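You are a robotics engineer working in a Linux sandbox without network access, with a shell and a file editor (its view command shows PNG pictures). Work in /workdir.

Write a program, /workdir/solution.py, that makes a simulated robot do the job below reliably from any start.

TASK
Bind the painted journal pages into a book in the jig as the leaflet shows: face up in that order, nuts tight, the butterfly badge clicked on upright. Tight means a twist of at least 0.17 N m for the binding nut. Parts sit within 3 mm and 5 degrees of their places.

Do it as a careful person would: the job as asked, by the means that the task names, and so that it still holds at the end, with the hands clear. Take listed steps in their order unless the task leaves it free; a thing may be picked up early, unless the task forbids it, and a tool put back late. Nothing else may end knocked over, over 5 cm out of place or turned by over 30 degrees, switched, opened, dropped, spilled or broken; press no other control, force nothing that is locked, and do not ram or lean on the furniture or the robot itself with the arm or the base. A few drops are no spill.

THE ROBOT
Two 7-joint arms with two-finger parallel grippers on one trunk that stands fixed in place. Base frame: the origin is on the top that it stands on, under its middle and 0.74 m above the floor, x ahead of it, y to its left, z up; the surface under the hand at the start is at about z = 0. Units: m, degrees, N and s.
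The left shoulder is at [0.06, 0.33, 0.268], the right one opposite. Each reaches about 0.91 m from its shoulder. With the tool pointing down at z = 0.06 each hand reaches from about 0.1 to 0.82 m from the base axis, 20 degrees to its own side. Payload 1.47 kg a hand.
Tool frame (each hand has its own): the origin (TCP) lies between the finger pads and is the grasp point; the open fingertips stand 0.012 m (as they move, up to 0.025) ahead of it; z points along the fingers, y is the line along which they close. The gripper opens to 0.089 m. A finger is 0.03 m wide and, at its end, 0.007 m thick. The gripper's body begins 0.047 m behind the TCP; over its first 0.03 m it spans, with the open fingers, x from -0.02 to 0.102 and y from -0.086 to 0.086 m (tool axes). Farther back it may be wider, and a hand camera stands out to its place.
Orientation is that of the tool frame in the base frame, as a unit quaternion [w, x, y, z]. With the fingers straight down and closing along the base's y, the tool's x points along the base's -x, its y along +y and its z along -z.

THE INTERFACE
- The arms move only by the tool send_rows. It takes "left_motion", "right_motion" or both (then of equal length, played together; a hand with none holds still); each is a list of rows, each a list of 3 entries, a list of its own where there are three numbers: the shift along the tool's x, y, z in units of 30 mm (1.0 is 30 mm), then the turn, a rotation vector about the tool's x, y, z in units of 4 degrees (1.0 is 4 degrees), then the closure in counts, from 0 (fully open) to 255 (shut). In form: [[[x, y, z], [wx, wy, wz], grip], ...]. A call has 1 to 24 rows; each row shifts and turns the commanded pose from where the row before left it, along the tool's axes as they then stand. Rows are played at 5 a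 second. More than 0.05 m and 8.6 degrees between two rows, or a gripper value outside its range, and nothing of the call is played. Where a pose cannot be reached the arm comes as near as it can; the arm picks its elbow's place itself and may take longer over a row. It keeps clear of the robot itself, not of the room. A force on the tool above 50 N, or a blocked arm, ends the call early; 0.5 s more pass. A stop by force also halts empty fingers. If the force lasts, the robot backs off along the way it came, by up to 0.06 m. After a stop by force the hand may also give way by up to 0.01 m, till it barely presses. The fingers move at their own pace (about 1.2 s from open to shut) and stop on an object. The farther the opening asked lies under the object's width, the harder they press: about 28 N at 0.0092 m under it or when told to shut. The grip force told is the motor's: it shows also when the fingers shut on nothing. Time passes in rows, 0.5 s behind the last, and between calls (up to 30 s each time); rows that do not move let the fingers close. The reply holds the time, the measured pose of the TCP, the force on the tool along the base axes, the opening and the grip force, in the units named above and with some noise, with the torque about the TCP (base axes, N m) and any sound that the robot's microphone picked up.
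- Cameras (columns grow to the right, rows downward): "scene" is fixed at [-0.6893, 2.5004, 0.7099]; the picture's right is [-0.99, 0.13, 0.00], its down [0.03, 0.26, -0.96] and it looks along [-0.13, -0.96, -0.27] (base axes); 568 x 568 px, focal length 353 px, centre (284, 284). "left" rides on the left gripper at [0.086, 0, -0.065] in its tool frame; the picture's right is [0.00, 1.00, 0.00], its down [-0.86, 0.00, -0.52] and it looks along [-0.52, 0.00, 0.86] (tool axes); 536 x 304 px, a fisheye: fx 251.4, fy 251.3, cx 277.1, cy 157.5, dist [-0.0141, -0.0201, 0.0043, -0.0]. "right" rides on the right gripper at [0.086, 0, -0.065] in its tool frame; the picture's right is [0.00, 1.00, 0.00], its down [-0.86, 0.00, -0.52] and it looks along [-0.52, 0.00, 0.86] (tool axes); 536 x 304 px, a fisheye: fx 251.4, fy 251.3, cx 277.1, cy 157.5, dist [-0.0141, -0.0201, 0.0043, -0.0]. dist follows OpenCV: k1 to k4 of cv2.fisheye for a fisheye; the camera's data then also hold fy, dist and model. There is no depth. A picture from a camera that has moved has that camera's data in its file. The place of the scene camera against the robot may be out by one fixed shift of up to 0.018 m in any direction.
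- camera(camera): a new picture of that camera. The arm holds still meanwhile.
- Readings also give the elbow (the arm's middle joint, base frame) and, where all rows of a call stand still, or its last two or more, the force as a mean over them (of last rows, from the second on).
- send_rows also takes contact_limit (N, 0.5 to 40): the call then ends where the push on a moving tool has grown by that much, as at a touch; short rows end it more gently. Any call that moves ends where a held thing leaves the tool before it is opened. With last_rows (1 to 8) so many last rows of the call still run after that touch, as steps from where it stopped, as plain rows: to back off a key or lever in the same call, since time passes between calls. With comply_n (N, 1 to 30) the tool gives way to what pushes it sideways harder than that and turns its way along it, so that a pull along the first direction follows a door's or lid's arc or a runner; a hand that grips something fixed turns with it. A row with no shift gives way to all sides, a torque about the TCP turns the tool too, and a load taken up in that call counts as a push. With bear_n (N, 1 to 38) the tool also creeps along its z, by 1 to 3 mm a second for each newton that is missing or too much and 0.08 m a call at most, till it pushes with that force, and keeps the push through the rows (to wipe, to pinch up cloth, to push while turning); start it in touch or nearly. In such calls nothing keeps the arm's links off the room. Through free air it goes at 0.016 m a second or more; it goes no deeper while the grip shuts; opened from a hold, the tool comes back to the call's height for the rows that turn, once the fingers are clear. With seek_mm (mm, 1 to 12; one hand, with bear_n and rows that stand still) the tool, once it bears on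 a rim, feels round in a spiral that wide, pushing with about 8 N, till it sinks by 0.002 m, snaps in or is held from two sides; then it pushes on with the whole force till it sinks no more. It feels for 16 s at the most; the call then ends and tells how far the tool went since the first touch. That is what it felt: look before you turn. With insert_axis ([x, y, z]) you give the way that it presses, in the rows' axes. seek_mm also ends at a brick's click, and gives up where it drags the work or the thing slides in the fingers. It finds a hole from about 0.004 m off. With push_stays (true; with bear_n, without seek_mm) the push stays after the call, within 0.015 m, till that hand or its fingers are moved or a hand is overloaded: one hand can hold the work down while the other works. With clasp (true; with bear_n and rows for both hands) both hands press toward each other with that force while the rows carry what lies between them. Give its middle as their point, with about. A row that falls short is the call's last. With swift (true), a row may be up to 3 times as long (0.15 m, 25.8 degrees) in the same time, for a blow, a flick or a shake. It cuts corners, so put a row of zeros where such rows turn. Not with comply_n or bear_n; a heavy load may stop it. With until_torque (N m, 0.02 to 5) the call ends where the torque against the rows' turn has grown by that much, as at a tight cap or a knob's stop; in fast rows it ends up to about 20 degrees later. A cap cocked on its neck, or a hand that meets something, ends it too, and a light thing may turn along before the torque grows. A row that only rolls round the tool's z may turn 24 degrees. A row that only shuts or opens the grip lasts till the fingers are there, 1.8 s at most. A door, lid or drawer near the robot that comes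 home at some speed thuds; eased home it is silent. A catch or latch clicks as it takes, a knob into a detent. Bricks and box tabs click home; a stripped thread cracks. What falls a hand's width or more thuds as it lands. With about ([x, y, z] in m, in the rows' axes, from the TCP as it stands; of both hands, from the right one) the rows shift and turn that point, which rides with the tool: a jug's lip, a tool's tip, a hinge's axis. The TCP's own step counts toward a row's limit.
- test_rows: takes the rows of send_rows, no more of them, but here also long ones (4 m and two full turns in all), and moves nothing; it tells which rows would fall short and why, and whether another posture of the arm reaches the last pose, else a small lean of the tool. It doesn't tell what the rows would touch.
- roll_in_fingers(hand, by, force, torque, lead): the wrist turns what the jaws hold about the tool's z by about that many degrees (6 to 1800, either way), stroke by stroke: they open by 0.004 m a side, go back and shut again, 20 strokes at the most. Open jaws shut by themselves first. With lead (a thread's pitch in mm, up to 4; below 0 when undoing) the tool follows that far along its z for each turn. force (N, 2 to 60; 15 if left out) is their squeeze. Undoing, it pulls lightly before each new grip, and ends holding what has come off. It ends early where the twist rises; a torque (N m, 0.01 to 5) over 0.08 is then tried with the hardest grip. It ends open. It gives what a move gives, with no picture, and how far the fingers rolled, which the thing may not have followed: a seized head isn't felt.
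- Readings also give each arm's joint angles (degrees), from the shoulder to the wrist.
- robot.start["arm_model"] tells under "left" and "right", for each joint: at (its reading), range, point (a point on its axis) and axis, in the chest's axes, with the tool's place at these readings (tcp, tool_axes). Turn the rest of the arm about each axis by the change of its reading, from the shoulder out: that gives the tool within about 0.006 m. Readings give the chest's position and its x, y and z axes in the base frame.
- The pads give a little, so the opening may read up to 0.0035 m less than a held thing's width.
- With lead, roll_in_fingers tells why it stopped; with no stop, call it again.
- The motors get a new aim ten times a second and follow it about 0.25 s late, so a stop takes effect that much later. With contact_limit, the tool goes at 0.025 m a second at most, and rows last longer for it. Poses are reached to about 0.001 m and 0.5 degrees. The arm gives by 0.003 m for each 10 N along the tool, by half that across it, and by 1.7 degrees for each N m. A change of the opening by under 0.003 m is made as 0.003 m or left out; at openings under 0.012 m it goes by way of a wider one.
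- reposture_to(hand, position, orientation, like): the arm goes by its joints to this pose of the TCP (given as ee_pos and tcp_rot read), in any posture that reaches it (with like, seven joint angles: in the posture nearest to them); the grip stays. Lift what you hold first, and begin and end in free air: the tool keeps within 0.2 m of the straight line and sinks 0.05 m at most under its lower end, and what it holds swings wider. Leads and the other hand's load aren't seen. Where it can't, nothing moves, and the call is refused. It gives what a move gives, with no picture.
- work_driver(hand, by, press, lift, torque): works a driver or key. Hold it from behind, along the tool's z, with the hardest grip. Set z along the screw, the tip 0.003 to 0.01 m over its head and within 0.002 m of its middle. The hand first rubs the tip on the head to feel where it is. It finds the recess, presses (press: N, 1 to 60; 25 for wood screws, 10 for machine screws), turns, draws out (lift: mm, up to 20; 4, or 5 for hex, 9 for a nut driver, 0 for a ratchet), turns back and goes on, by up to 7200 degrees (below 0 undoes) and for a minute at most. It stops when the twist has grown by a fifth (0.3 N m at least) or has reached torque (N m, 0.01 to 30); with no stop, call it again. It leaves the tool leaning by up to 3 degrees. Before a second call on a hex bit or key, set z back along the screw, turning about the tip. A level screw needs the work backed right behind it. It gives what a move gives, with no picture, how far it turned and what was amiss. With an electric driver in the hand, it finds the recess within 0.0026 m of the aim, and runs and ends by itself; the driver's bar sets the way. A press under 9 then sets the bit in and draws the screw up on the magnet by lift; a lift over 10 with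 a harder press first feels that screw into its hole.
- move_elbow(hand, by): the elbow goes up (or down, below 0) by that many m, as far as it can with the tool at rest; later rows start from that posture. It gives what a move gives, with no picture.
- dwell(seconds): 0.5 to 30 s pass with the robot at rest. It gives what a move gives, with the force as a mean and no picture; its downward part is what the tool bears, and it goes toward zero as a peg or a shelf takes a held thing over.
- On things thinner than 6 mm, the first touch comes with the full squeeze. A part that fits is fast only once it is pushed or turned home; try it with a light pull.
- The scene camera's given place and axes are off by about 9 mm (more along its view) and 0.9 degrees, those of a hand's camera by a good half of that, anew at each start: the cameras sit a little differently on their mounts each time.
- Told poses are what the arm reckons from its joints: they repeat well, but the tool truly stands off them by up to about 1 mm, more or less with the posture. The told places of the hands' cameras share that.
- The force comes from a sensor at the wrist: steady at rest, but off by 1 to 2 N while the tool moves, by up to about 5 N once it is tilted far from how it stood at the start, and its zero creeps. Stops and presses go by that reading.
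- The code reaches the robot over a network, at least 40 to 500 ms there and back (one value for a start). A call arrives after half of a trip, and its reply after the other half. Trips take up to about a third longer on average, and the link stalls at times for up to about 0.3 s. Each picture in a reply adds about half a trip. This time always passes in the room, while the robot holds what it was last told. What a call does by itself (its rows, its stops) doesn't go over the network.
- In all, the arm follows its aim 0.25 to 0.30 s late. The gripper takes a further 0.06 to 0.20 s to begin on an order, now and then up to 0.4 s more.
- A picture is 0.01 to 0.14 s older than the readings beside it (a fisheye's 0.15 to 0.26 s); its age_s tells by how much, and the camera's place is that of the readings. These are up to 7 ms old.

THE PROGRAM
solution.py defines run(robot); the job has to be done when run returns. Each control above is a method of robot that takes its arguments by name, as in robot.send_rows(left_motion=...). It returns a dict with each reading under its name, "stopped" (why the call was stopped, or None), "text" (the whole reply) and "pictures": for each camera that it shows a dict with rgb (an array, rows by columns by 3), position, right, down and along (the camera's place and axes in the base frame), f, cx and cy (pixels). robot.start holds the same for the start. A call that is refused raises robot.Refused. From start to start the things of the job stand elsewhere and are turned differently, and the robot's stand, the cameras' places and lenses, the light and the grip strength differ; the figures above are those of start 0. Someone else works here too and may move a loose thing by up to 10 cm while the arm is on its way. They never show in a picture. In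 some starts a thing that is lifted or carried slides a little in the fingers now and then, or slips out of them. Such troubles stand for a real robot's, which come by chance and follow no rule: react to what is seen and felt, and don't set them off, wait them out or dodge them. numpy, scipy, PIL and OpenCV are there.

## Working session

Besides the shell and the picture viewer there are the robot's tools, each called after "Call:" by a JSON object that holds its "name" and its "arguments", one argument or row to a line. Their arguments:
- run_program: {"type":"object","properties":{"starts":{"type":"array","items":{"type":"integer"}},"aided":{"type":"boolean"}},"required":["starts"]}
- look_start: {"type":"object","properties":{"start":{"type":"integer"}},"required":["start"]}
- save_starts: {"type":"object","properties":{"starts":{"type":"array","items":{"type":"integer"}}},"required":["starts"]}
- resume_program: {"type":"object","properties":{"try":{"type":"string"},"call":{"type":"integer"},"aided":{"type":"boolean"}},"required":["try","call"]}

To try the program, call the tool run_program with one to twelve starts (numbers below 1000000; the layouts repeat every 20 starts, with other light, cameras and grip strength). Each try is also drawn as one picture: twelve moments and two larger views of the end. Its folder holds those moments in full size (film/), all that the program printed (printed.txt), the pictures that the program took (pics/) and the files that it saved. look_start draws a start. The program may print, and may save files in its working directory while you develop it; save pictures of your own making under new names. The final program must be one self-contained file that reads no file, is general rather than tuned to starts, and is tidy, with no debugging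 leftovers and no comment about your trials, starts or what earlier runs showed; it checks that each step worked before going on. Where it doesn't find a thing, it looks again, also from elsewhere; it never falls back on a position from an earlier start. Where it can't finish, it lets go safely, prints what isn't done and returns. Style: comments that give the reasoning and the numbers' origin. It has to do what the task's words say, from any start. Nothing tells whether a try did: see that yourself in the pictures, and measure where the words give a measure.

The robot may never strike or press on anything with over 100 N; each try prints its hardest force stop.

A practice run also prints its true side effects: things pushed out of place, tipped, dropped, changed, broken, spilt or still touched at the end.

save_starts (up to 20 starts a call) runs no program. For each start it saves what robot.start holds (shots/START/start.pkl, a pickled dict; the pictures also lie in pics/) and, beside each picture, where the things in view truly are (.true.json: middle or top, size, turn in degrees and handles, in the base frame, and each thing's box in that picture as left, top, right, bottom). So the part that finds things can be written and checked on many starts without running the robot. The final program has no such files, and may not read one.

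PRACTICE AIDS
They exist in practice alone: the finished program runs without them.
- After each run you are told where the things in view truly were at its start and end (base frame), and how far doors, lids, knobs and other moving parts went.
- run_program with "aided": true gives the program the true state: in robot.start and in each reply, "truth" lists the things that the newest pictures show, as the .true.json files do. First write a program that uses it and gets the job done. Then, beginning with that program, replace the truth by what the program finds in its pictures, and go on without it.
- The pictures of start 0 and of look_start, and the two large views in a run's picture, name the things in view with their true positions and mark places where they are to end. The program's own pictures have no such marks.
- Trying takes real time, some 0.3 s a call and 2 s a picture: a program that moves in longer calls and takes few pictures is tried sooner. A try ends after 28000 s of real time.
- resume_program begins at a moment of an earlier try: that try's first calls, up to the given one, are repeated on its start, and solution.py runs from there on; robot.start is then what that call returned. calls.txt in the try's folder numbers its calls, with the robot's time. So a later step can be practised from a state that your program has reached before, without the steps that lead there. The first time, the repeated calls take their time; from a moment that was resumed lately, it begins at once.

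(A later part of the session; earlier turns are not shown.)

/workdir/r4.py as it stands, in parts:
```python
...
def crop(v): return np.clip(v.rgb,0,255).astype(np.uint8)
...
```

Call:
{"name": "run_program", "arguments": {
  "starts": [1000,1001,1002,1003,1004,1005,1006,1007,1008,1009,1010,1011]
}}

```text
start 1000: the program ran to its end; ended at 1068 s after 545 calls; force stops 0; side effects: none; picture: runs/041_start1000/film.png
truly, at the start (base frame, m): red painted page middle [0.253, -0.405, 0.03], turned -86.0 degrees; yellow butterfly page middle [0.409, 0.265, 0.03], turned -93.0 degrees; teal painted page middle [0.253, 0.265, 0.03], turned -88.0 degrees; white intention page middle [0.409, 0.11, 0.03], turned -95.0 degrees; front cover middle [0.409, -0.405, 0.033], turned -87.0 degrees; spine strip middle [0.266, -0.24, 0.022], turned -90.0 degrees; binding nut middle [0.219, 0.174, 0.015], turned -76.0 degrees; binding nut middle [0.273, 0.188, 0.015], turned -111.0 degrees; butterfly badge middle [0.395, 0.022, 0.015], turned -145.0 degrees; binding leaflet middle [0.598, -0.07, 0.133], turned -90.0 degrees; back cover middle [0.286, -0.07, 0.044], turned -90.0 degrees; binding board middle [0.331, -0.07, 0.018], turned -90.0 degrees
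truly, at the end (base frame, m): front cover middle [0.286, -0.069, 0.045], turned -90.0 degrees; spine strip middle [0.286, -0.017, 0.047], turned -90.0 degrees; binding nut middle [0.251, -0.017, 0.055], turned -93.0 degrees; binding nut middle [0.323, -0.017, 0.055], turned -125.0 degrees; butterfly badge middle [0.301, -0.079, 0.05], turned -91.0 degrees; yellow brush cloth middle [0.311, 0.477, 0.021], its own corners [[0.232, 0.393, 0.004], [0.315, 0.458, 0.001], [0.359, 0.563, 0.001], [0.201, 0.465, 0.001]], 23% lying open; small blue canvas middle [0.591, -0.58, 0.009], turned -86.0 degrees
done: find the jig and the parts
done: lay the red page on the posts
done: lay the yellow page on the posts
done: lay the teal page on the posts
done: lay the white page on the posts
done: lay the front cover on the posts
done: lay the spine strip on the posts
done: tighten the far nut
done: tighten the near nut
done: click the badge on

start 1001: the program ran to its end; ended at 1200 s after 596 calls; force stops 0; side effects: none; picture: runs/041_start1001/film.png
truly, at the start (base frame, m): red painted page middle [0.253, -0.255, 0.03], turned -86.0 degrees; yellow butterfly page middle [0.409, 0.415, 0.03], turned -93.0 degrees; teal painted page middle [0.253, 0.415, 0.03], turned -88.0 degrees; white intention page middle [0.409, 0.26, 0.03], turned -95.0 degrees; front cover middle [0.409, -0.255, 0.033], turned -87.0 degrees; spine strip middle [0.266, -0.09, 0.022], turned -90.0 degrees; binding nut middle [0.053, 0.114, 0.006], turned 139.0 degrees; binding nut middle [0.167, 0.392, 0.01], turned 24.0 degrees; butterfly badge middle [0.437, -0.029, 0.015], turned 5.0 degrees; binding leaflet middle [0.598, 0.08, 0.133], turned -90.0 degrees;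 back cover middle [0.286, 0.08, 0.044], turned -90.0 degrees; binding board middle [0.331, 0.08, 0.018], turned -90.0 degrees
truly, at the end (base frame, m): red painted page middle [0.287, 0.08, 0.033], turned -90.0 degrees; yellow butterfly page middle [0.287, 0.081, 0.036], turned -90.0 degrees; teal painted page middle [0.286, 0.081, 0.038], turned -90.0 degrees; white intention page middle [0.287, 0.081, 0.041], turned -90.0 degrees; front cover middle [0.286, 0.081, 0.045], turned -90.0 degrees; spine strip middle [0.287, 0.134, 0.047], turned -90.0 degrees; binding nut middle [0.323, 0.133, 0.055], turned 124.0 degrees; binding nut middle [0.251, 0.133, 0.055], turned -1.0 degrees; butterfly badge middle [0.301, 0.071, 0.05], turned -91.0 degrees; yellow brush cloth middle [0.311, 0.627, 0.021], its own corners [[0.232, 0.543, 0.004], [0.316, 0.608, 0.001], [0.359, 0.713, 0.001], [0.201, 0.615, 0.001]], 23% lying open; small green canvas middle [0.591, 0.57, 0.009], turned -176.0 degrees; small blue canvas middle [0.591, -0.43, 0.009], turned -86.0 degrees
done: find the jig and the parts
done: lay the red page on the posts
done: lay the yellow page on the posts
done: lay the teal page on the posts
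done: lay the white page on the posts
done: lay the front cover on the posts
done: lay the spine strip on the posts
done: tighten the far nut
done: tighten the near nut
  the badge does not sit upright on its stud
done: click the badge on

start 1002: the program ran to its end; ended at 1163 s after 622 calls; force stops 0; side effects: none; picture: runs/041_start1002/film.png
truly, at the start (base frame, m): red painted page middle [0.253, -0.355, 0.03], turned -86.0 degrees; yellow butterfly page middle [0.409, 0.315, 0.03], turned -93.0 degrees; teal painted page middle [0.253, 0.315, 0.03], turned -88.0 degrees; white intention page middle [0.409, 0.16, 0.03], turned -95.0 degrees; front cover middle [0.409, -0.355, 0.033], turned -87.0 degrees; spine strip middle [0.266, -0.19, 0.022], turned -90.0 degrees; binding nut middle [0.161, 0.113, 0.006], turned 108.0 degrees; binding nut middle [0.277, -0.138, 0.015], turned 68.0 degrees; butterfly badge middle [0.412, -0.127, 0.015], turned 84.0 degrees; back cover middle [0.286, -0.02, 0.044], turned -90.0 degrees; binding board middle [0.331, -0.02, 0.018], turned -90.0 degrees; binding leaflet middle [0.598, -0.02, 0.133], turned -90.0 degrees
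truly, at the end (base frame, m): red painted page middle [0.286, -0.019, 0.033], turned -90.0 degrees; yellow butterfly page middle [0.286, -0.019, 0.036], turned -90.0 degrees; teal painted page middle [0.287, -0.019, 0.038], turned -90.0 degrees; front cover middle [0.287, -0.019, 0.045], turned -90.0 degrees; spine strip middle [0.286, 0.034, 0.047], turned -90.0 degrees; binding nut middle [0.322, 0.033, 0.055], turned 91.0 degrees; binding nut middle [0.25, 0.033, 0.055], turned 50.0 degrees; butterfly badge middle [0.302, -0.029, 0.05], turned -91.0 degrees; yellow brush cloth middle [0.311, 0.527, 0.021], its own corners [[0.232, 0.443, 0.004], [0.315, 0.508, 0.001], [0.359, 0.613, 0.001], [0.201, 0.515, 0.001]], 23% lying open; small blue canvas middle [0.591, -0.53, 0.009], turned -86.0 degrees; small green canvas middle [0.591, 0.47, 0.009], turned -176.0 degrees
done: find the jig and the parts
done: lay the red page on the posts
done: lay the yellow page on the posts
done: lay the teal page on the posts
done: lay the white page on the posts
done: lay the front cover on the posts
done: lay the spine strip on the posts
  neither hand can take the nut where it lies
done: tighten the far nut
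done: tighten the near nut
done: click the badge on

start 1003: the program ran to its end; ended at 1178 s after 660 calls; force stops 0; side effects: none; picture: runs/041_start1003/film.png
truly, at the start (base frame, m): red painted page middle [0.253, -0.255, 0.03], turned -86.0 degrees; yellow butterfly page middle [0.409, 0.415, 0.03], turned -93.0 degrees; teal painted page middle [0.253, 0.415, 0.03], turned -88.0 degrees; white intention page middle [0.409, 0.26, 0.03], turned -95.0 degrees; front cover middle [0.409, -0.255, 0.033], turned -87.0 degrees; spine strip middle [0.266, -0.09, 0.022], turned -90.0 degrees; binding nut middle [0.181, 0.238, 0.015], turned 99.0 degrees; binding nut middle [0.163, 0.426, 0.006], turned -33.0 degrees; butterfly badge middle [0.426, 0.031, 0.015], turned 6.0 degrees; yellow brush cloth middle [0.311, 0.627, 0.021], its own corners [[0.232, 0.543, 0.004], [0.316, 0.608, 0.001], [0.359, 0.713, 0.001], [0.201, 0.615, 0.001]], 23% lying open; back cover middle [0.286, 0.08, 0.044], turned -90.0 degrees; binding board middle [0.331, 0.08, 0.018], turned -90.0 degrees; binding leaflet middle [0.598, 0.08, 0.133], turned -90.0 degrees; small green canvas middle [0.591, 0.57, 0.009], turned -176.0 degrees
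truly, at the end (base frame, m): red painted page middle [0.287, 0.081, 0.033], turned -90.0 degrees; yellow butterfly page middle [0.287, 0.081, 0.036], turned -90.0 degrees; teal painted page middle [0.287, 0.081, 0.038], turned -90.0 degrees; white intention page middle [0.287, 0.081, 0.041], turned -90.0 degrees; front cover middle [0.287, 0.081, 0.045], turned -90.0 degrees; spine strip middle [0.286, 0.133, 0.047], turned 90.0 degrees; binding nut middle [0.323, 0.133, 0.055], turned 93.0 degrees; binding nut middle [0.251, 0.133, 0.055], turned -47.0 degrees; butterfly badge middle [0.302, 0.071, 0.05], turned -90.0 degrees; yellow brush cloth middle [0.311, 0.627, 0.021], its own corners [[0.232, 0.543, 0.004], [0.316, 0.608, 0.001], [0.359, 0.713, 0.001], [0.201, 0.615, 0.001]], 23% lying open; small green canvas middle [0.591, 0.57, 0.009], turned -176.0 degrees
done: find the jig and the parts
done: lay the red page on the posts
done: lay the yellow page on the posts
done: lay the teal page on the posts
  the right hand did not get where it was sent: stopped in row 3 (right hand): the held thing left the tool; the commanded pose is now the measured one
done: lay the white page on the posts
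done: lay the front cover on the posts
  the right hand did not get where it was sent: stopped in row 6 (right hand): the held thing left the tool; the commanded pose is now the measured one
done: lay the spine strip on the posts
done: tighten the far nut
done: tighten the near nut
done: click the badge on

start 1004: the program ran to its end; ended at 1238 s after 575 calls; force stops 0; side effects: none; picture: runs/041_start1004/film.png
truly, at the start (base frame, m): red painted page middle [0.253, -0.355, 0.03], turned -86.0 degrees; yellow butterfly page middle [0.409, 0.315, 0.03], turned -93.0 degrees; teal painted page middle [0.253, 0.315, 0.03], turned -88.0 degrees; white intention page middle [0.409, 0.16, 0.03], turned -95.0 degrees; front cover middle [0.409, -0.355, 0.033], turned -87.0 degrees; spine strip middle [0.266, -0.19, 0.022], turned -90.0 degrees; binding nut middle [0.269, 0.133, 0.015], turned -150.0 degrees; binding nut middle [0.17, 0.291, 0.011], turned 131.0 degrees; butterfly badge middle [0.396, -0.051, 0.015], turned 42.0 degrees; back cover middle [0.286, -0.02, 0.044], turned -90.0 degrees; binding leaflet middle [0.598, -0.02, 0.133], turned -90.0 degrees; binding board middle [0.331, -0.02, 0.018], turned -90.0 degrees
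truly, at the end (base frame, m): front cover middle [0.286, -0.019, 0.045], turned -90.0 degrees; spine strip middle [0.286, 0.034, 0.047], turned -90.0 degrees; binding nut middle [0.323, 0.033, 0.055], turned -165.0 degrees; binding nut middle [0.251, 0.033, 0.055], turned 116.0 degrees; butterfly badge middle [0.301, -0.029, 0.05], turned -91.0 degrees; yellow brush cloth middle [0.311, 0.527, 0.021], its own corners [[0.232, 0.443, 0.004], [0.315, 0.508, 0.001], [0.359, 0.613, 0.001], [0.201, 0.515, 0.001]], 23% lying open; small blue canvas middle [0.591, -0.53, 0.009], turned -86.0 degrees; small green canvas middle [0.591, 0.47, 0.009], turned -176.0 degrees
done: find the jig and the parts
done: lay the red page on the posts
done: lay the yellow page on the posts
done: lay the teal page on the posts
done: lay the white page on the posts
done: lay the front cover on the posts
done: lay the spine strip on the posts
done: tighten the far nut
done: tighten the near nut
done: click the badge on

start 1005: the program ran to its end; ended at 1063 s after 548 calls; force stops 0; side effects: none; picture: runs/041_start1005/film.png
truly, at the start (base frame, m): red painted page middle [0.203, -0.355, 0.03], turned -86.0 degrees; yellow butterfly page middle [0.359, 0.315, 0.03], turned -93.0 degrees; teal painted page middle [0.203, 0.315, 0.03], turned -88.0 degrees; white intention page middle [0.359, 0.16, 0.03], turned -95.0 degrees; front cover middle [0.359, -0.355, 0.033], turned -87.0 degrees; spine strip middle [0.216, -0.19, 0.022], turned -90.0 degrees; binding nut middle [0.14, 0.131, 0.015], turned 73.0 degrees; binding nut middle [0.235, 0.074, 0.015], turned 38.0 degrees; butterfly badge middle [0.384, -0.07, 0.015], turned -57.0 degrees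; binding leaflet middle [0.548, -0.02, 0.133], turned -90.0 degrees; back cover middle [0.236, -0.02, 0.044], turned -90.0 degrees; binding board middle [0.281, -0.02, 0.018], turned -90.0 degrees; small blue canvas middle [0.541, -0.53, 0.009], turned -86.0 degrees
truly, at the end (base frame, m): red painted page middle [0.236, -0.019, 0.033], turned -90.0 degrees; yellow butterfly page middle [0.237, -0.019, 0.036], turned -90.0 degrees; teal painted page middle [0.236, -0.019, 0.038], turned -90.0 degrees; front cover middle [0.236, -0.019, 0.045], turned -90.0 degrees; spine strip middle [0.237, 0.033, 0.047], turned -90.0 degrees; binding nut middle [0.2, 0.033, 0.055], turned 57.0 degrees; binding nut middle [0.272, 0.033, 0.055], turned 29.0 degrees; butterfly badge middle [0.251, -0.029, 0.05], turned -91.0 degrees; yellow brush cloth middle [0.261, 0.527, 0.021], its own corners [[0.182, 0.443, 0.004], [0.266, 0.508, 0.001], [0.309, 0.613, 0.001], [0.151, 0.515, 0.001]], 23% lying open; small blue canvas middle [0.541, -0.53, 0.009], turned -86.0 degrees; small green canvas middle [0.541, 0.47, 0.009], turned -176.0 degrees
done: find the jig and the parts
  the left camera does not make out the red page in the hand
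done: lay the red page on the posts
done: lay the yellow page on the posts
done: lay the teal page on the posts
done: lay the white page on the posts
done: lay the front cover on the posts
done: lay the spine strip on the posts
done: tighten the far nut
done: tighten the near nut
done: click the badge on

start 1006: the program ran to its end; ended at 1080 s after 580 calls; force stops 0; side effects: none; picture: runs/041_start1006/film.png
truly, at the start (base frame, m): red painted page middle [0.253, -0.455, 0.03], turned -86.0 degrees; yellow butterfly page middle [0.409, 0.215, 0.03], turned -93.0 degrees; teal painted page middle [0.253, 0.215, 0.03], turned -88.0 degrees; white intention page middle [0.409, 0.06, 0.03], turned -95.0 degrees; front cover middle [0.409, -0.455, 0.033], turned -87.0 degrees; spine strip middle [0.266, -0.29, 0.022], turned -90.0 degrees; binding nut middle [0.134, -0.08, 0.006], turned -128.0 degrees; binding nut middle [0.166, 0.216, 0.01], turned 20.0 degrees; butterfly badge middle [0.409, -0.218, 0.015], turned -51.0 degrees; back cover middle [0.286, -0.12, 0.044], turned -90.0 degrees; binding leaflet middle [0.602, -0.104, 0.133], turned -90.0 degrees; binding board middle [0.331, -0.12, 0.018], turned -90.0 degrees; small blue canvas middle [0.591, -0.63, 0.009], turned -86.0 degrees
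truly, at the end (base frame, m): red painted page middle [0.287, -0.119, 0.033], turned -90.0 degrees; yellow butterfly page middle [0.287, -0.119, 0.036], turned -90.0 degrees; teal painted page middle [0.286, -0.12, 0.038], turned -90.0 degrees; white intention page middle [0.286, -0.119, 0.041], turned -90.0 degrees; front cover middle [0.287, -0.119, 0.045], turned -90.0 degrees; spine strip middle [0.287, -0.067, 0.047], turned -90.0 degrees; binding nut middle [0.323, -0.067, 0.055], turned -141.0 degrees; binding nut middle [0.251, -0.067, 0.055], turned 1.0 degrees; butterfly badge middle [0.302, -0.129, 0.05], turned -89.0 degrees; yellow brush cloth middle [0.311, 0.427, 0.021], its own corners [[0.232, 0.343, 0.004], [0.316, 0.408, 0.001], [0.359, 0.513, 0.001], [0.201, 0.415, 0.001]], 23% lying open; small blue canvas middle [0.591, -0.63, 0.009], turned -86.0 degrees
done: find the jig and the parts
done: lay the red page on the posts
done: lay the yellow page on the posts
done: lay the teal page on the posts
done: lay the white page on the posts
done: lay the front cover on the posts
done: lay the spine strip on the posts
done: tighten the far nut
done: tighten the near nut
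done: click the badge on

start 1007: the program ran to its end; ended at 1133 s after 530 calls; force stops 0; side effects: none; picture: runs/041_start1007/film.png
truly, at the start (base frame, m): red painted page middle [0.203, -0.455, 0.03], turned -86.0 degrees; yellow butterfly page middle [0.359, 0.215, 0.03], turned -93.0 degrees; teal painted page middle [0.203, 0.215, 0.03], turned -88.0 degrees; white intention page middle [0.359, 0.06, 0.03], turned -95.0 degrees; front cover middle [0.359, -0.455, 0.033], turned -87.0 degrees; spine strip middle [0.216, -0.29, 0.022], turned -90.0 degrees; binding nut middle [0.23, 0.121, 0.015], turned -14.0 degrees; binding nut middle [0.231, 0.08, 0.015], turned 90.0 degrees; butterfly badge middle [0.378, -0.094, 0.015], turned -46.0 degrees; binding leaflet middle [0.548, -0.12, 0.133], turned -90.0 degrees; small blue canvas middle [0.541, -0.63, 0.009], turned -86.0 degrees; binding board middle [0.281, -0.12, 0.018], turned -90.0 degrees; back cover middle [0.236, -0.12, 0.044], turned -90.0 degrees
truly, at the end (base frame, m): red painted page middle [0.237, -0.119, 0.033], turned -90.0 degrees; yellow butterfly page middle [0.237, -0.119, 0.036], turned -90.0 degrees; teal painted page middle [0.237, -0.119, 0.038], turned -90.0 degrees; front cover middle [0.237, -0.119, 0.045], turned -90.0 degrees; spine strip middle [0.237, -0.067, 0.047], turned -90.0 degrees; binding nut middle [0.273, -0.067, 0.055], turned -25.0 degrees; binding nut middle [0.201, -0.067, 0.055], turned 74.0 degrees; butterfly badge middle [0.252, -0.129, 0.05], turned -91.0 degrees; yellow brush cloth middle [0.261, 0.427, 0.021], its own corners [[0.182, 0.343, 0.004], [0.266, 0.408, 0.001], [0.309, 0.513, 0.001], [0.151, 0.415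, 0.001]], 23% lying open; small blue canvas middle [0.541, -0.63, 0.009], turned -86.0 degrees; small green canvas middle [0.541, 0.37, 0.009], turned -176.0 degrees
done: find the jig and the parts
done: lay the red page on the posts
done: lay the yellow page on the posts
done: lay the teal page on the posts
done: lay the white page on the posts
done: lay the front cover on the posts
done: lay the spine strip on the posts
done: tighten the far nut
done: tighten the near nut
done: click the badge on

start 1008: the program ran to its end; ended at 1217 s after 563 calls; force stops 0; side effects: none; picture: runs/041_start1008/film.png
truly, at the start (base frame, m): red painted page middle [0.253, -0.355, 0.03], turned -86.0 degrees; yellow butterfly page middle [0.409, 0.315, 0.03], turned -93.0 degrees; teal painted page middle [0.253, 0.315, 0.03], turned -88.0 degrees; white intention page middle [0.409, 0.16, 0.03], turned -95.0 degrees; front cover middle [0.409, -0.355, 0.033], turned -87.0 degrees; spine strip middle [0.266, -0.19, 0.022], turned -90.0 degrees; binding nut middle [0.117, 0.008, 0.006], turned -76.0 degrees; binding nut middle [0.169, 0.286, 0.011], turned -119.0 degrees; butterfly badge middle [0.391, 0.004, 0.015], turned 179.0 degrees; back cover middle [0.286, -0.02, 0.044], turned -90.0 degrees; binding board middle [0.331, -0.02, 0.018], turned -90.0 degrees; small blue canvas middle [0.591, -0.53, 0.009], turned -86.0 degrees; binding leaflet middle [0.601, -0.048, 0.133], turned -90.0 degrees
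truly, at the end (base frame, m): red painted page middle [0.287, -0.02, 0.033], turned -90.0 degrees; front cover middle [0.286, -0.019, 0.045], turned -90.0 degrees; spine strip middle [0.287, 0.033, 0.047], turned -90.0 degrees; binding nut middle [0.323, 0.033, 0.055], turned -89.0 degrees; binding nut middle [0.251, 0.033, 0.055], turned 136.0 degrees; butterfly badge middle [0.301, -0.029, 0.05], turned -90.0 degrees; yellow brush cloth middle [0.311, 0.527, 0.021], its own corners [[0.232, 0.443, 0.004], [0.316, 0.508, 0.001], [0.359, 0.613, 0.001], [0.201, 0.515, 0.001]], 23% lying open; small blue canvas middle [0.591, -0.53, 0.009], turned -86.0 degrees; small green canvas middle [0.591, 0.47, 0.009], turned -176.0 degrees
done: find the jig and the parts
done: lay the red page on the posts
done: lay the yellow page on the posts
done: lay the teal page on the posts
done: lay the white page on the posts
done: lay the front cover on the posts
done: lay the spine strip on the posts
done: tighten the far nut
done: tighten the near nut
done: click the badge on

start 1009: the program ran to its end; ended at 1117 s after 617 calls; force stops 0; side effects: none; picture: runs/041_start1009/film.png
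truly, at the start (base frame, m): red painted page middle [0.203, -0.405, 0.03], turned -86.0 degrees; yellow butterfly page middle [0.359, 0.265, 0.03], turned -93.0 degrees; teal painted page middle [0.203, 0.265, 0.03], turned -88.0 degrees; white intention page middle [0.359, 0.11, 0.03], turned -95.0 degrees; front cover middle [0.359, -0.405, 0.033], turned -87.0 degrees; spine strip middle [0.216, -0.24, 0.022], turned -90.0 degrees; binding nut middle [0.036, 0.146, 0.006], turned 134.0 degrees; binding nut middle [0.234, 0.078, 0.015], turned 41.0 degrees; butterfly badge middle [0.336, -0.197, 0.015], turned -119.0 degrees; back cover middle [0.236, -0.07, 0.044], turned -90.0 degrees; binding leaflet middle [0.548, -0.07, 0.133], turned -90.0 degrees; binding board middle [0.281, -0.07, 0.018], turned -90.0 degrees; small blue canvas middle [0.541, -0.58, 0.009], turned -86.0 degrees
truly, at the end (base frame, m): red painted page middle [0.236, -0.069, 0.033], turned -90.0 degrees; yellow butterfly page middle [0.237, -0.07, 0.036], turned -90.0 degrees; teal painted page middle [0.237, -0.07, 0.038], turned -90.0 degrees; front cover middle [0.237, -0.069, 0.045], turned -90.0 degrees; spine strip middle [0.236, -0.017, 0.047], turned -90.0 degrees; binding nut middle [0.201, -0.017, 0.055], turned 116.0 degrees; binding nut middle [0.273, -0.017, 0.055], turned 28.0 degrees; butterfly badge middle [0.252, -0.079, 0.05], turned -90.0 degrees; yellow brush cloth middle [0.261, 0.477, 0.021], its own corners [[0.182, 0.393, 0.004], [0.266, 0.458, 0.001], [0.309, 0.563, 0.001], [0.151, 0.465, 0.001]], 23% lying open; small blue canvas middle [0.541, -0.58, 0.009], turned -86.0 degrees; small green canvas middle [0.541, 0.42, 0.009], turned -176.0 degrees
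done: find the jig and the parts
done: lay the red page on the posts
done: lay the yellow page on the posts
done: lay the teal page on the posts
done: lay the white page on the posts
done: lay the front cover on the posts
done: lay the spine strip on the posts
done: tighten the far nut
done: tighten the near nut
done: click the badge on

start 1010: the program ran to its end; ended at 1233 s after 586 calls; force stops 0; side effects: none; picture: runs/041_start1010/film.png
truly, at the start (base frame, m): red painted page middle [0.253, -0.455, 0.03], turned -86.0 degrees; yellow butterfly page middle [0.409, 0.215, 0.03], turned -93.0 degrees; teal painted page middle [0.253, 0.215, 0.03], turned -88.0 degrees; white intention page middle [0.409, 0.06, 0.03], turned -95.0 degrees; front cover middle [0.409, -0.455, 0.033], turned -87.0 degrees; spine strip middle [0.266, -0.29, 0.022], turned -90.0 degrees; binding nut middle [0.181, 0.023, 0.015], turned -132.0 degrees; binding nut middle [0.113, 0.161, 0.006], turned -113.0 degrees; butterfly badge middle [0.412, -0.248, 0.015], turned 20.0 degrees; small blue canvas middle [0.591, -0.63, 0.009], turned -86.0 degrees; back cover middle [0.286, -0.12, 0.044], turned -90.0 degrees; binding board middle [0.331, -0.12, 0.018], turned -90.0 degrees; binding leaflet middle [0.598, -0.12, 0.133], turned -90.0 degrees
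truly, at the end (base frame, m): red painted page middle [0.287, -0.12, 0.033], turned -90.0 degrees; yellow butterfly page middle [0.286, -0.12, 0.036], turned -90.0 degrees; teal painted page middle [0.287, -0.12, 0.038], turned -90.0 degrees; front cover middle [0.286, -0.12, 0.045], turned -90.0 degrees; spine strip middle [0.286, -0.067, 0.047], turned -90.0 degrees; binding nut middle [0.323, -0.067, 0.055], turned -149.0 degrees; binding nut middle [0.251, -0.067, 0.055], turned -132.0 degrees; butterfly badge middle [0.301, -0.13, 0.05], turned -89.0 degrees; yellow brush cloth middle [0.311, 0.427, 0.021], its own corners [[0.232, 0.343, 0.004], [0.316, 0.408, 0.001], [0.359, 0.513, 0.001], [0.201, 0.415, 0.001]], 23% lying open; small blue canvas middle [0.591, -0.63, 0.009], turned -86.0 degrees
done: find the jig and the parts
done: lay the red page on the posts
done: lay the yellow page on the posts
done: lay the teal page on the posts
done: lay the white page on the posts
done: lay the front cover on the posts
done: lay the spine strip on the posts
done: tighten the far nut
done: tighten the near nut
done: click the badge on

start 1011: the program ran to its end; ended at 1055 s after 541 calls; force stops 0; side effects: none; picture: runs/041_start1011/film.png
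truly, at the start (base frame, m): red painted page middle [0.253, -0.405, 0.03], turned -86.0 degrees; yellow butterfly page middle [0.409, 0.265, 0.03], turned -93.0 degrees; teal painted page middle [0.253, 0.265, 0.03], turned -88.0 degrees; white intention page middle [0.409, 0.11, 0.03], turned -95.0 degrees; front cover middle [0.409, -0.405, 0.033], turned -87.0 degrees; spine strip middle [0.266, -0.24, 0.022], turned -90.0 degrees; binding nut middle [0.193, -0.038, 0.015], turned 96.0 degrees; binding nut middle [0.192, -0.127, 0.015], turned 96.0 degrees; butterfly badge middle [0.421, -0.054, 0.015], turned -57.0 degrees; small blue canvas middle [0.591, -0.58, 0.009], turned -86.0 degrees; binding leaflet middle [0.6, -0.078, 0.133], turned -89.0 degrees; back cover middle [0.286, -0.07, 0.044], turned -90.0 degrees; binding board middle [0.331, -0.07, 0.018], turned -90.0 degrees
truly, at the end (base frame, m): red painted page middle [0.286, -0.069, 0.033], turned -90.0 degrees; yellow butterfly page middle [0.287, -0.069, 0.036], turned -90.0 degrees; teal painted page middle [0.287, -0.069, 0.038], turned -90.0 degrees; white intention page middle [0.287, -0.07, 0.041], turned -90.0 degrees; front cover middle [0.287, -0.069, 0.045], turned -90.0 degrees; spine strip middle [0.287, -0.017, 0.047], turned -90.0 degrees; binding nut middle [0.323, -0.017, 0.055], turned 84.0 degrees; binding nut middle [0.251, -0.017, 0.055], turned 81.0 degrees; butterfly badge middle [0.302, -0.079, 0.05], turned -89.0 degrees; yellow brush cloth middle [0.311, 0.477, 0.021], its own corners [[0.232, 0.393, 0.004], [0.315, 0.458, 0.001], [0.359, 0.563, 0.001], [0.201, 0.465, 0.001]], 23% lying open; small blue canvas middle [0.591, -0.58, 0.009], turned -86.0 degrees
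done: find the jig and the parts
done: lay the red page on the posts
done: lay the yellow page on the posts
done: lay the teal page on the posts
done: lay the white page on the posts
done: lay the front cover on the posts
done: lay the spine strip on the posts
done: tighten the far nut
done: tighten the near nut
done: click the badge on
```

View /workdir/runs/041_start1003/film.png

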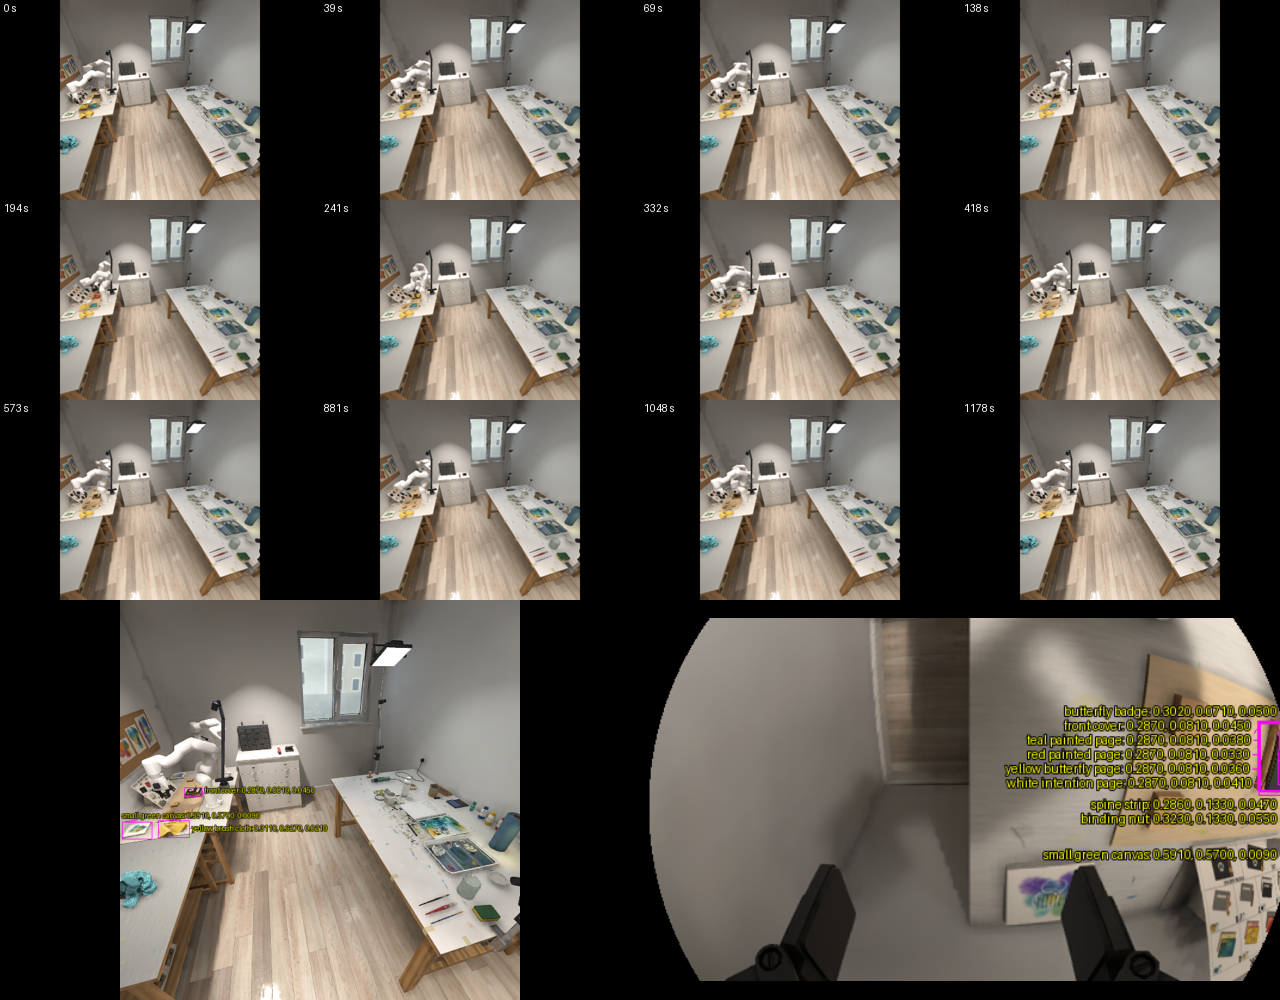

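```bash
cd /workdir; cp solution.py solution_v41.py; cp -r src src_v41; ls runs/041_start1003; grep -n "roll_in" runs/041_start1003/calls.txt | cut -c1-300
```

```text
calls.txt
film
film.png
pics
printed.txt
solution.py
501:501 731.3 s roll_in_fingers
502:502 793.2 s roll_in_fingers
503:503 817.9 s roll_in_fingers
584:584 988.2 s roll_in_fingers
585:585 1048.3 s roll_in_fingers
586:586 1082.5 s roll_in_fingers
```

```bash
cd /workdir; cat > fin.py <<'EOF'
import sys,glob,os
from PIL import Image, ImageDraw
run=sys.argv[1]
ds=sorted(glob.glob(f'runs/{run}_start*'))
W,H=400,280
M=Image.new('RGB',(W*4,H*((len(ds)+3)//4)))
for i,d in enumerate(ds):
    f=sorted(glob.glob(d+'/pics/*_right.png'),key=lambda f:int(os.path.basename(f).split('_')[0]))[-1]
    im=Image.open(f).convert('RGB').crop((68,10,468,290))
    ImageDraw.Draw(im).text((3,3),d.split('start')[-1]+' '+os.path.basename(f),fill=(255,255,0))
    M.paste(im,(W*(i%4),H*(i//4)))
M.save('view/out.png')
EOF
python3 fin.py 041; ls runs/041_start1003/pics | tail -4
```

```text
680_right.json
680_right.png
708_right.json
708_right.png
```

View /workdir/view/out.png

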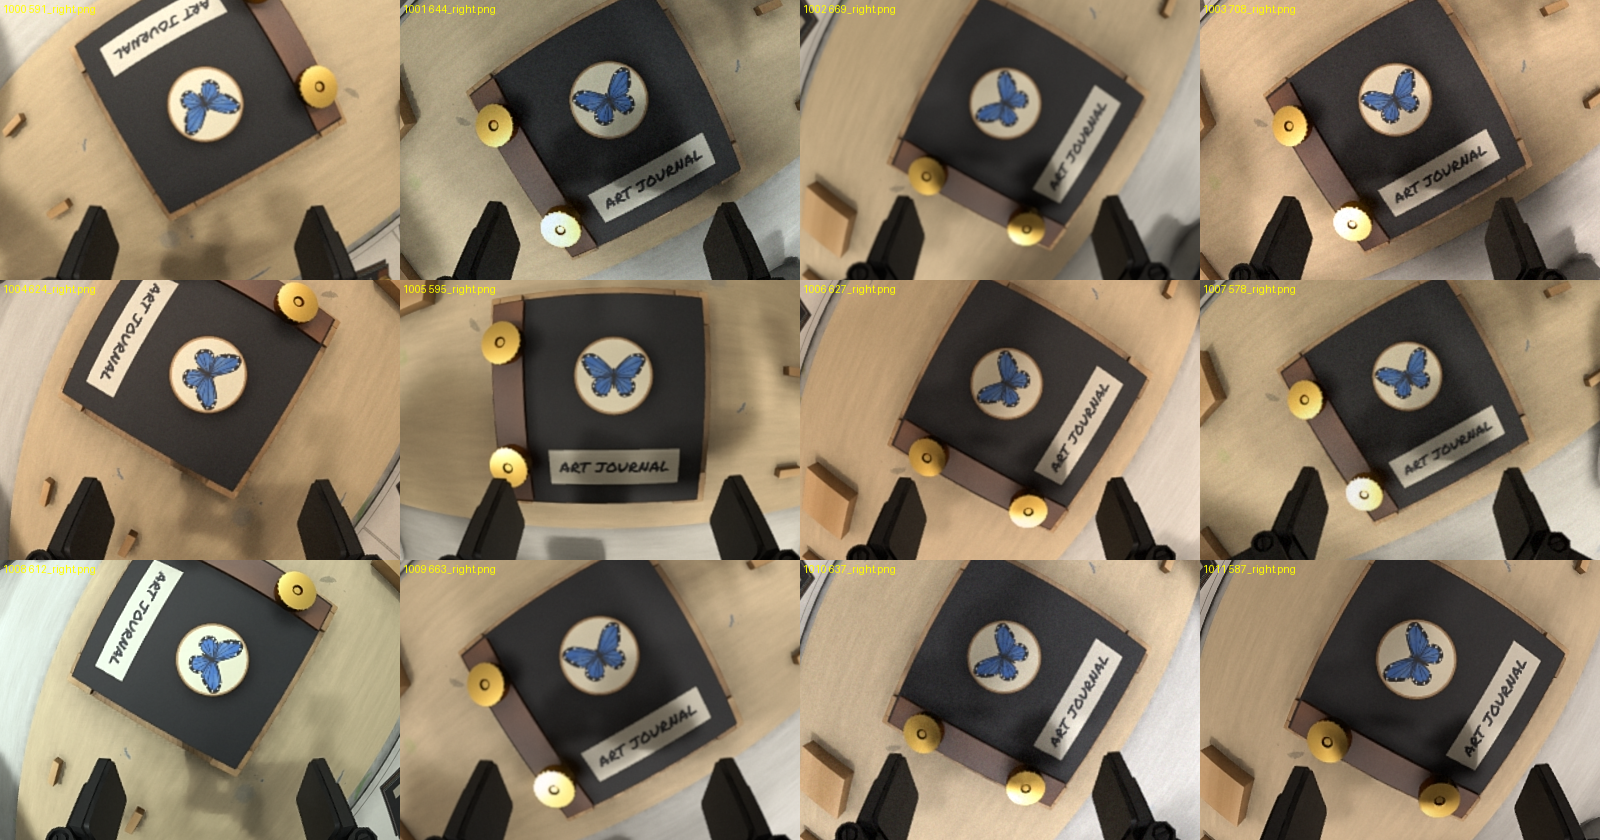

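```bash
cd /workdir; for s in 1001 1002 1005; do echo == $s; ls runs/041_start$s/pics/*.png | xargs -n1 basename | tr '\n' ' '; echo; done; tail -75 runs/041_start1001/calls.txt | awk '{printf "%s:%s:%s ", $1,$2,$4}'
```

```text
== 1001
000_left.png 000_right.png 000_scene.png 009_left.png 015_left.png 021_left.png 027_left.png 037_right.png 043_right.png 049_right.png 055_right.png 061_right.png 065_right.png 068_right.png 072_right.png 083_left.png 086_left.png 090_left.png 093_left.png 101_left.png 111_right.png 118_right.png 132_left.png 135_left.png 142_left.png 145_left.png 154_left.png 166_right.png 173_right.png 186_left.png 190_left.png 193_left.png 196_left.png 205_left.png 217_right.png 223_right.png 237_left.png 241_left.png 244_left.png 253_left.png 264_right.png 271_right.png 284_left.png 287_left.png 290_left.png 299_left.png 310_right.png 317_right.png 330_left.png 333_left.png 339_left.png 345_left.png 348_left.png 357_left.png 368_right.png 375_right.png 381_right.png 389_right.png 405_right.png 423_right.png 433_left.png 441_left.png 455_right.png 488_left.png 494_left.png 500_left.png 517_left.png 523_left.png 531_left.png 548_right.png 578_right.png 584_right.png 592_right.png 603_right.png 621_right.png 627_right.png 644_right.png 
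== 1002
000_left.png 000_right.png 000_scene.png 009_left.png 015_left.png 021_left.png 027_left.png 036_right.png 042_right.png 048_right.png 054_right.png 060_right.png 064_right.png 067_right.png 071_right.png 082_left.png 085_left.png 089_left.png 092_left.png 100_left.png 110_right.png 117_right.png 124_right.png 142_right.png 149_right.png 163_left.png 166_left.png 169_left.png 178_left.png 190_right.png 196_right.png 210_left.png 213_left.png 216_left.png 225_left.png 236_right.png 243_right.png 256_left.png 262_left.png 268_left.png 275_left.png 278_left.png 286_left.png 298_right.png 304_right.png 317_left.png 323_left.png 328_left.png 331_left.png 339_left.png 351_right.png 357_right.png 370_left.png 374_left.png 377_left.png 385_left.png 397_right.png 403_right.png 412_right.png 426_right.png 444_right.png 450_right.png 460_right.png 466_right.png 472_right.png 482_right.png 498_right.png 505_right.png 513_right.png 527_right.png 568_right.png 574_right.png 582_right.png 597_right.png 626_right.png 633_right.png 641_right.png 652_right.png 669_right.png 
== 1005
000_left.png 000_right.png 000_scene.png 009_left.png 015_left.png 021_left.png 027_left.png 037_right.png 043_right.png 049_right.png 055_right.png 061_right.png 065_right.png 068_right.png 072_right.png 083_left.png 086_left.png 090_left.png 093_left.png 101_left.png 111_right.png 118_right.png 132_left.png 136_left.png 147_left.png 150_left.png 157_left.png 160_left.png 169_left.png 181_right.png 188_right.png 201_left.png 207_left.png 211_left.png 221_left.png 233_right.png 240_right.png 253_left.png 257_left.png 261_left.png 271_left.png 283_right.png 290_right.png 303_left.png 306_left.png 309_left.png 317_left.png 329_right.png 335_right.png 348_left.png 354_left.png 361_left.png 364_left.png 372_left.png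 384_right.png 390_right.png 398_right.png 412_right.png 430_right.png 436_right.png 442_right.png 451_right.png 462_right.png 493_right.png 499_right.png 507_right.png 519_right.png 548_right.png 555_right.png 563_right.png 577_right.png 595_right.png 
522:1089.1:reposture_to 523:1089.4:test_rows 524:1091.6:send_rows 525:1093.8:send_rows 526:1095.0:dwell 527:1095.4:camera 528:1097.5:send_rows 529:1099.4:reposture_to 530:1099.7:test_rows 531:1101.4:send_rows 532:1102.7:dwell 533:1103.0:camera 534:1104.9:send_rows 535:1106.7:send_rows 536:1108.9:send_rows 537:1110.8:send_rows 538:1114.0:send_rows 539:1115.0:send_rows 540:1116.2:dwell 541:1116.5:camera 542:1117.8:send_rows 543:1124.7:send_rows 544:1126.1:send_rows 545:1127.5:send_rows 546:1129.0:send_rows 547:1130.5:reposture_to 548:1130.8:test_rows 549:1132.3:send_rows 550:1134.1:send_rows 551:1135.4:dwell 552:1135.7:camera 553:1137.2:send_rows 554:1139.5:reposture_to 555:1139.8:test_rows 556:1141.0:send_rows 557:1143.2:send_rows 558:1144.2:send_rows 559:1145.6:send_rows 560:1148.5:send_rows 561:1151.2:send_rows 562:1152.6:send_rows 563:1154.2:send_rows 564:1156.5:reposture_to 565:1156.7:test_rows 566:1158.1:send_rows 567:1160.4:send_rows 568:1161.7:dwell 569:1162.0:camera 570:1163.7:send_rows 571:1165.0:reposture_to 572:1165.3:test_rows 573:1166.8:send_rows 574:1168.0:dwell 575:1168.4:camera 576:1169.9:send_rows 577:1171.3:reposture_to 578:1171.6:test_rows 579:1173.0:send_rows 580:1175.2:send_rows 581:1176.2:send_rows 582:1177.6:send_rows 583:1180.4:send_rows 584:1183.3:send_rows 585:1184.7:send_rows 586:1186.2:send_rows 587:1187.6:reposture_to 588:1187.9:test_rows 589:1189.3:send_rows 590:1192.0:send_rows 591:1193.3:dwell 592:1193.5:camera 593:1195.1:send_rows 594:1198.5:reposture_to 595:1198.9:test_rows 596:1199.9:send_rows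 
```

```bash
cd /workdir; cat > mos.py <<'EOF'
import sys,glob,os
from PIL import Image, ImageDraw
items=sys.argv[1:]
W,H=536,304; C=3
M=Image.new('RGB',(W*C,H*((len(items)+C-1)//C)))
for i,it in enumerate(items):
    r,s,n=it.split(':')
    f=glob.glob(f'runs/{int(r):03d}_start{s}/pics/{int(n):03d}_*.png')[0]
    im=Image.open(f).convert('RGB')
    ImageDraw.Draw(im).text((3,3),it,fill=(255,255,0))
    M.paste(im,(W*(i%C),H*(i//C)))
M.save('view/out.png')
EOF
python3 mos.py 41:1001:603 41:1001:621 41:1001:627 41:1002:444 41:1002:450 41:1002:460 41:1002:466 41:1002:472 41:1002:482 41:1005:132 41:1005:136 41:1005:147; cat runs/041_start1001/pics/621_right.json | head -c 900
```

```text
{"position": [0.3017, 0.0685, 0.1954], "right": [-0.5012, -0.8653, 0.002], "down": [-0.8484, 0.4918, 0.1957], "along": [-0.1703, 0.0964, -0.9807], "f": 251.4, "cx": 277.1, "cy": 157.5, "fy": 251.3, "dist": [-0.0141, -0.0201, 0.0043, -0.0], "model": "fisheye", "age_s": 0.246}
```

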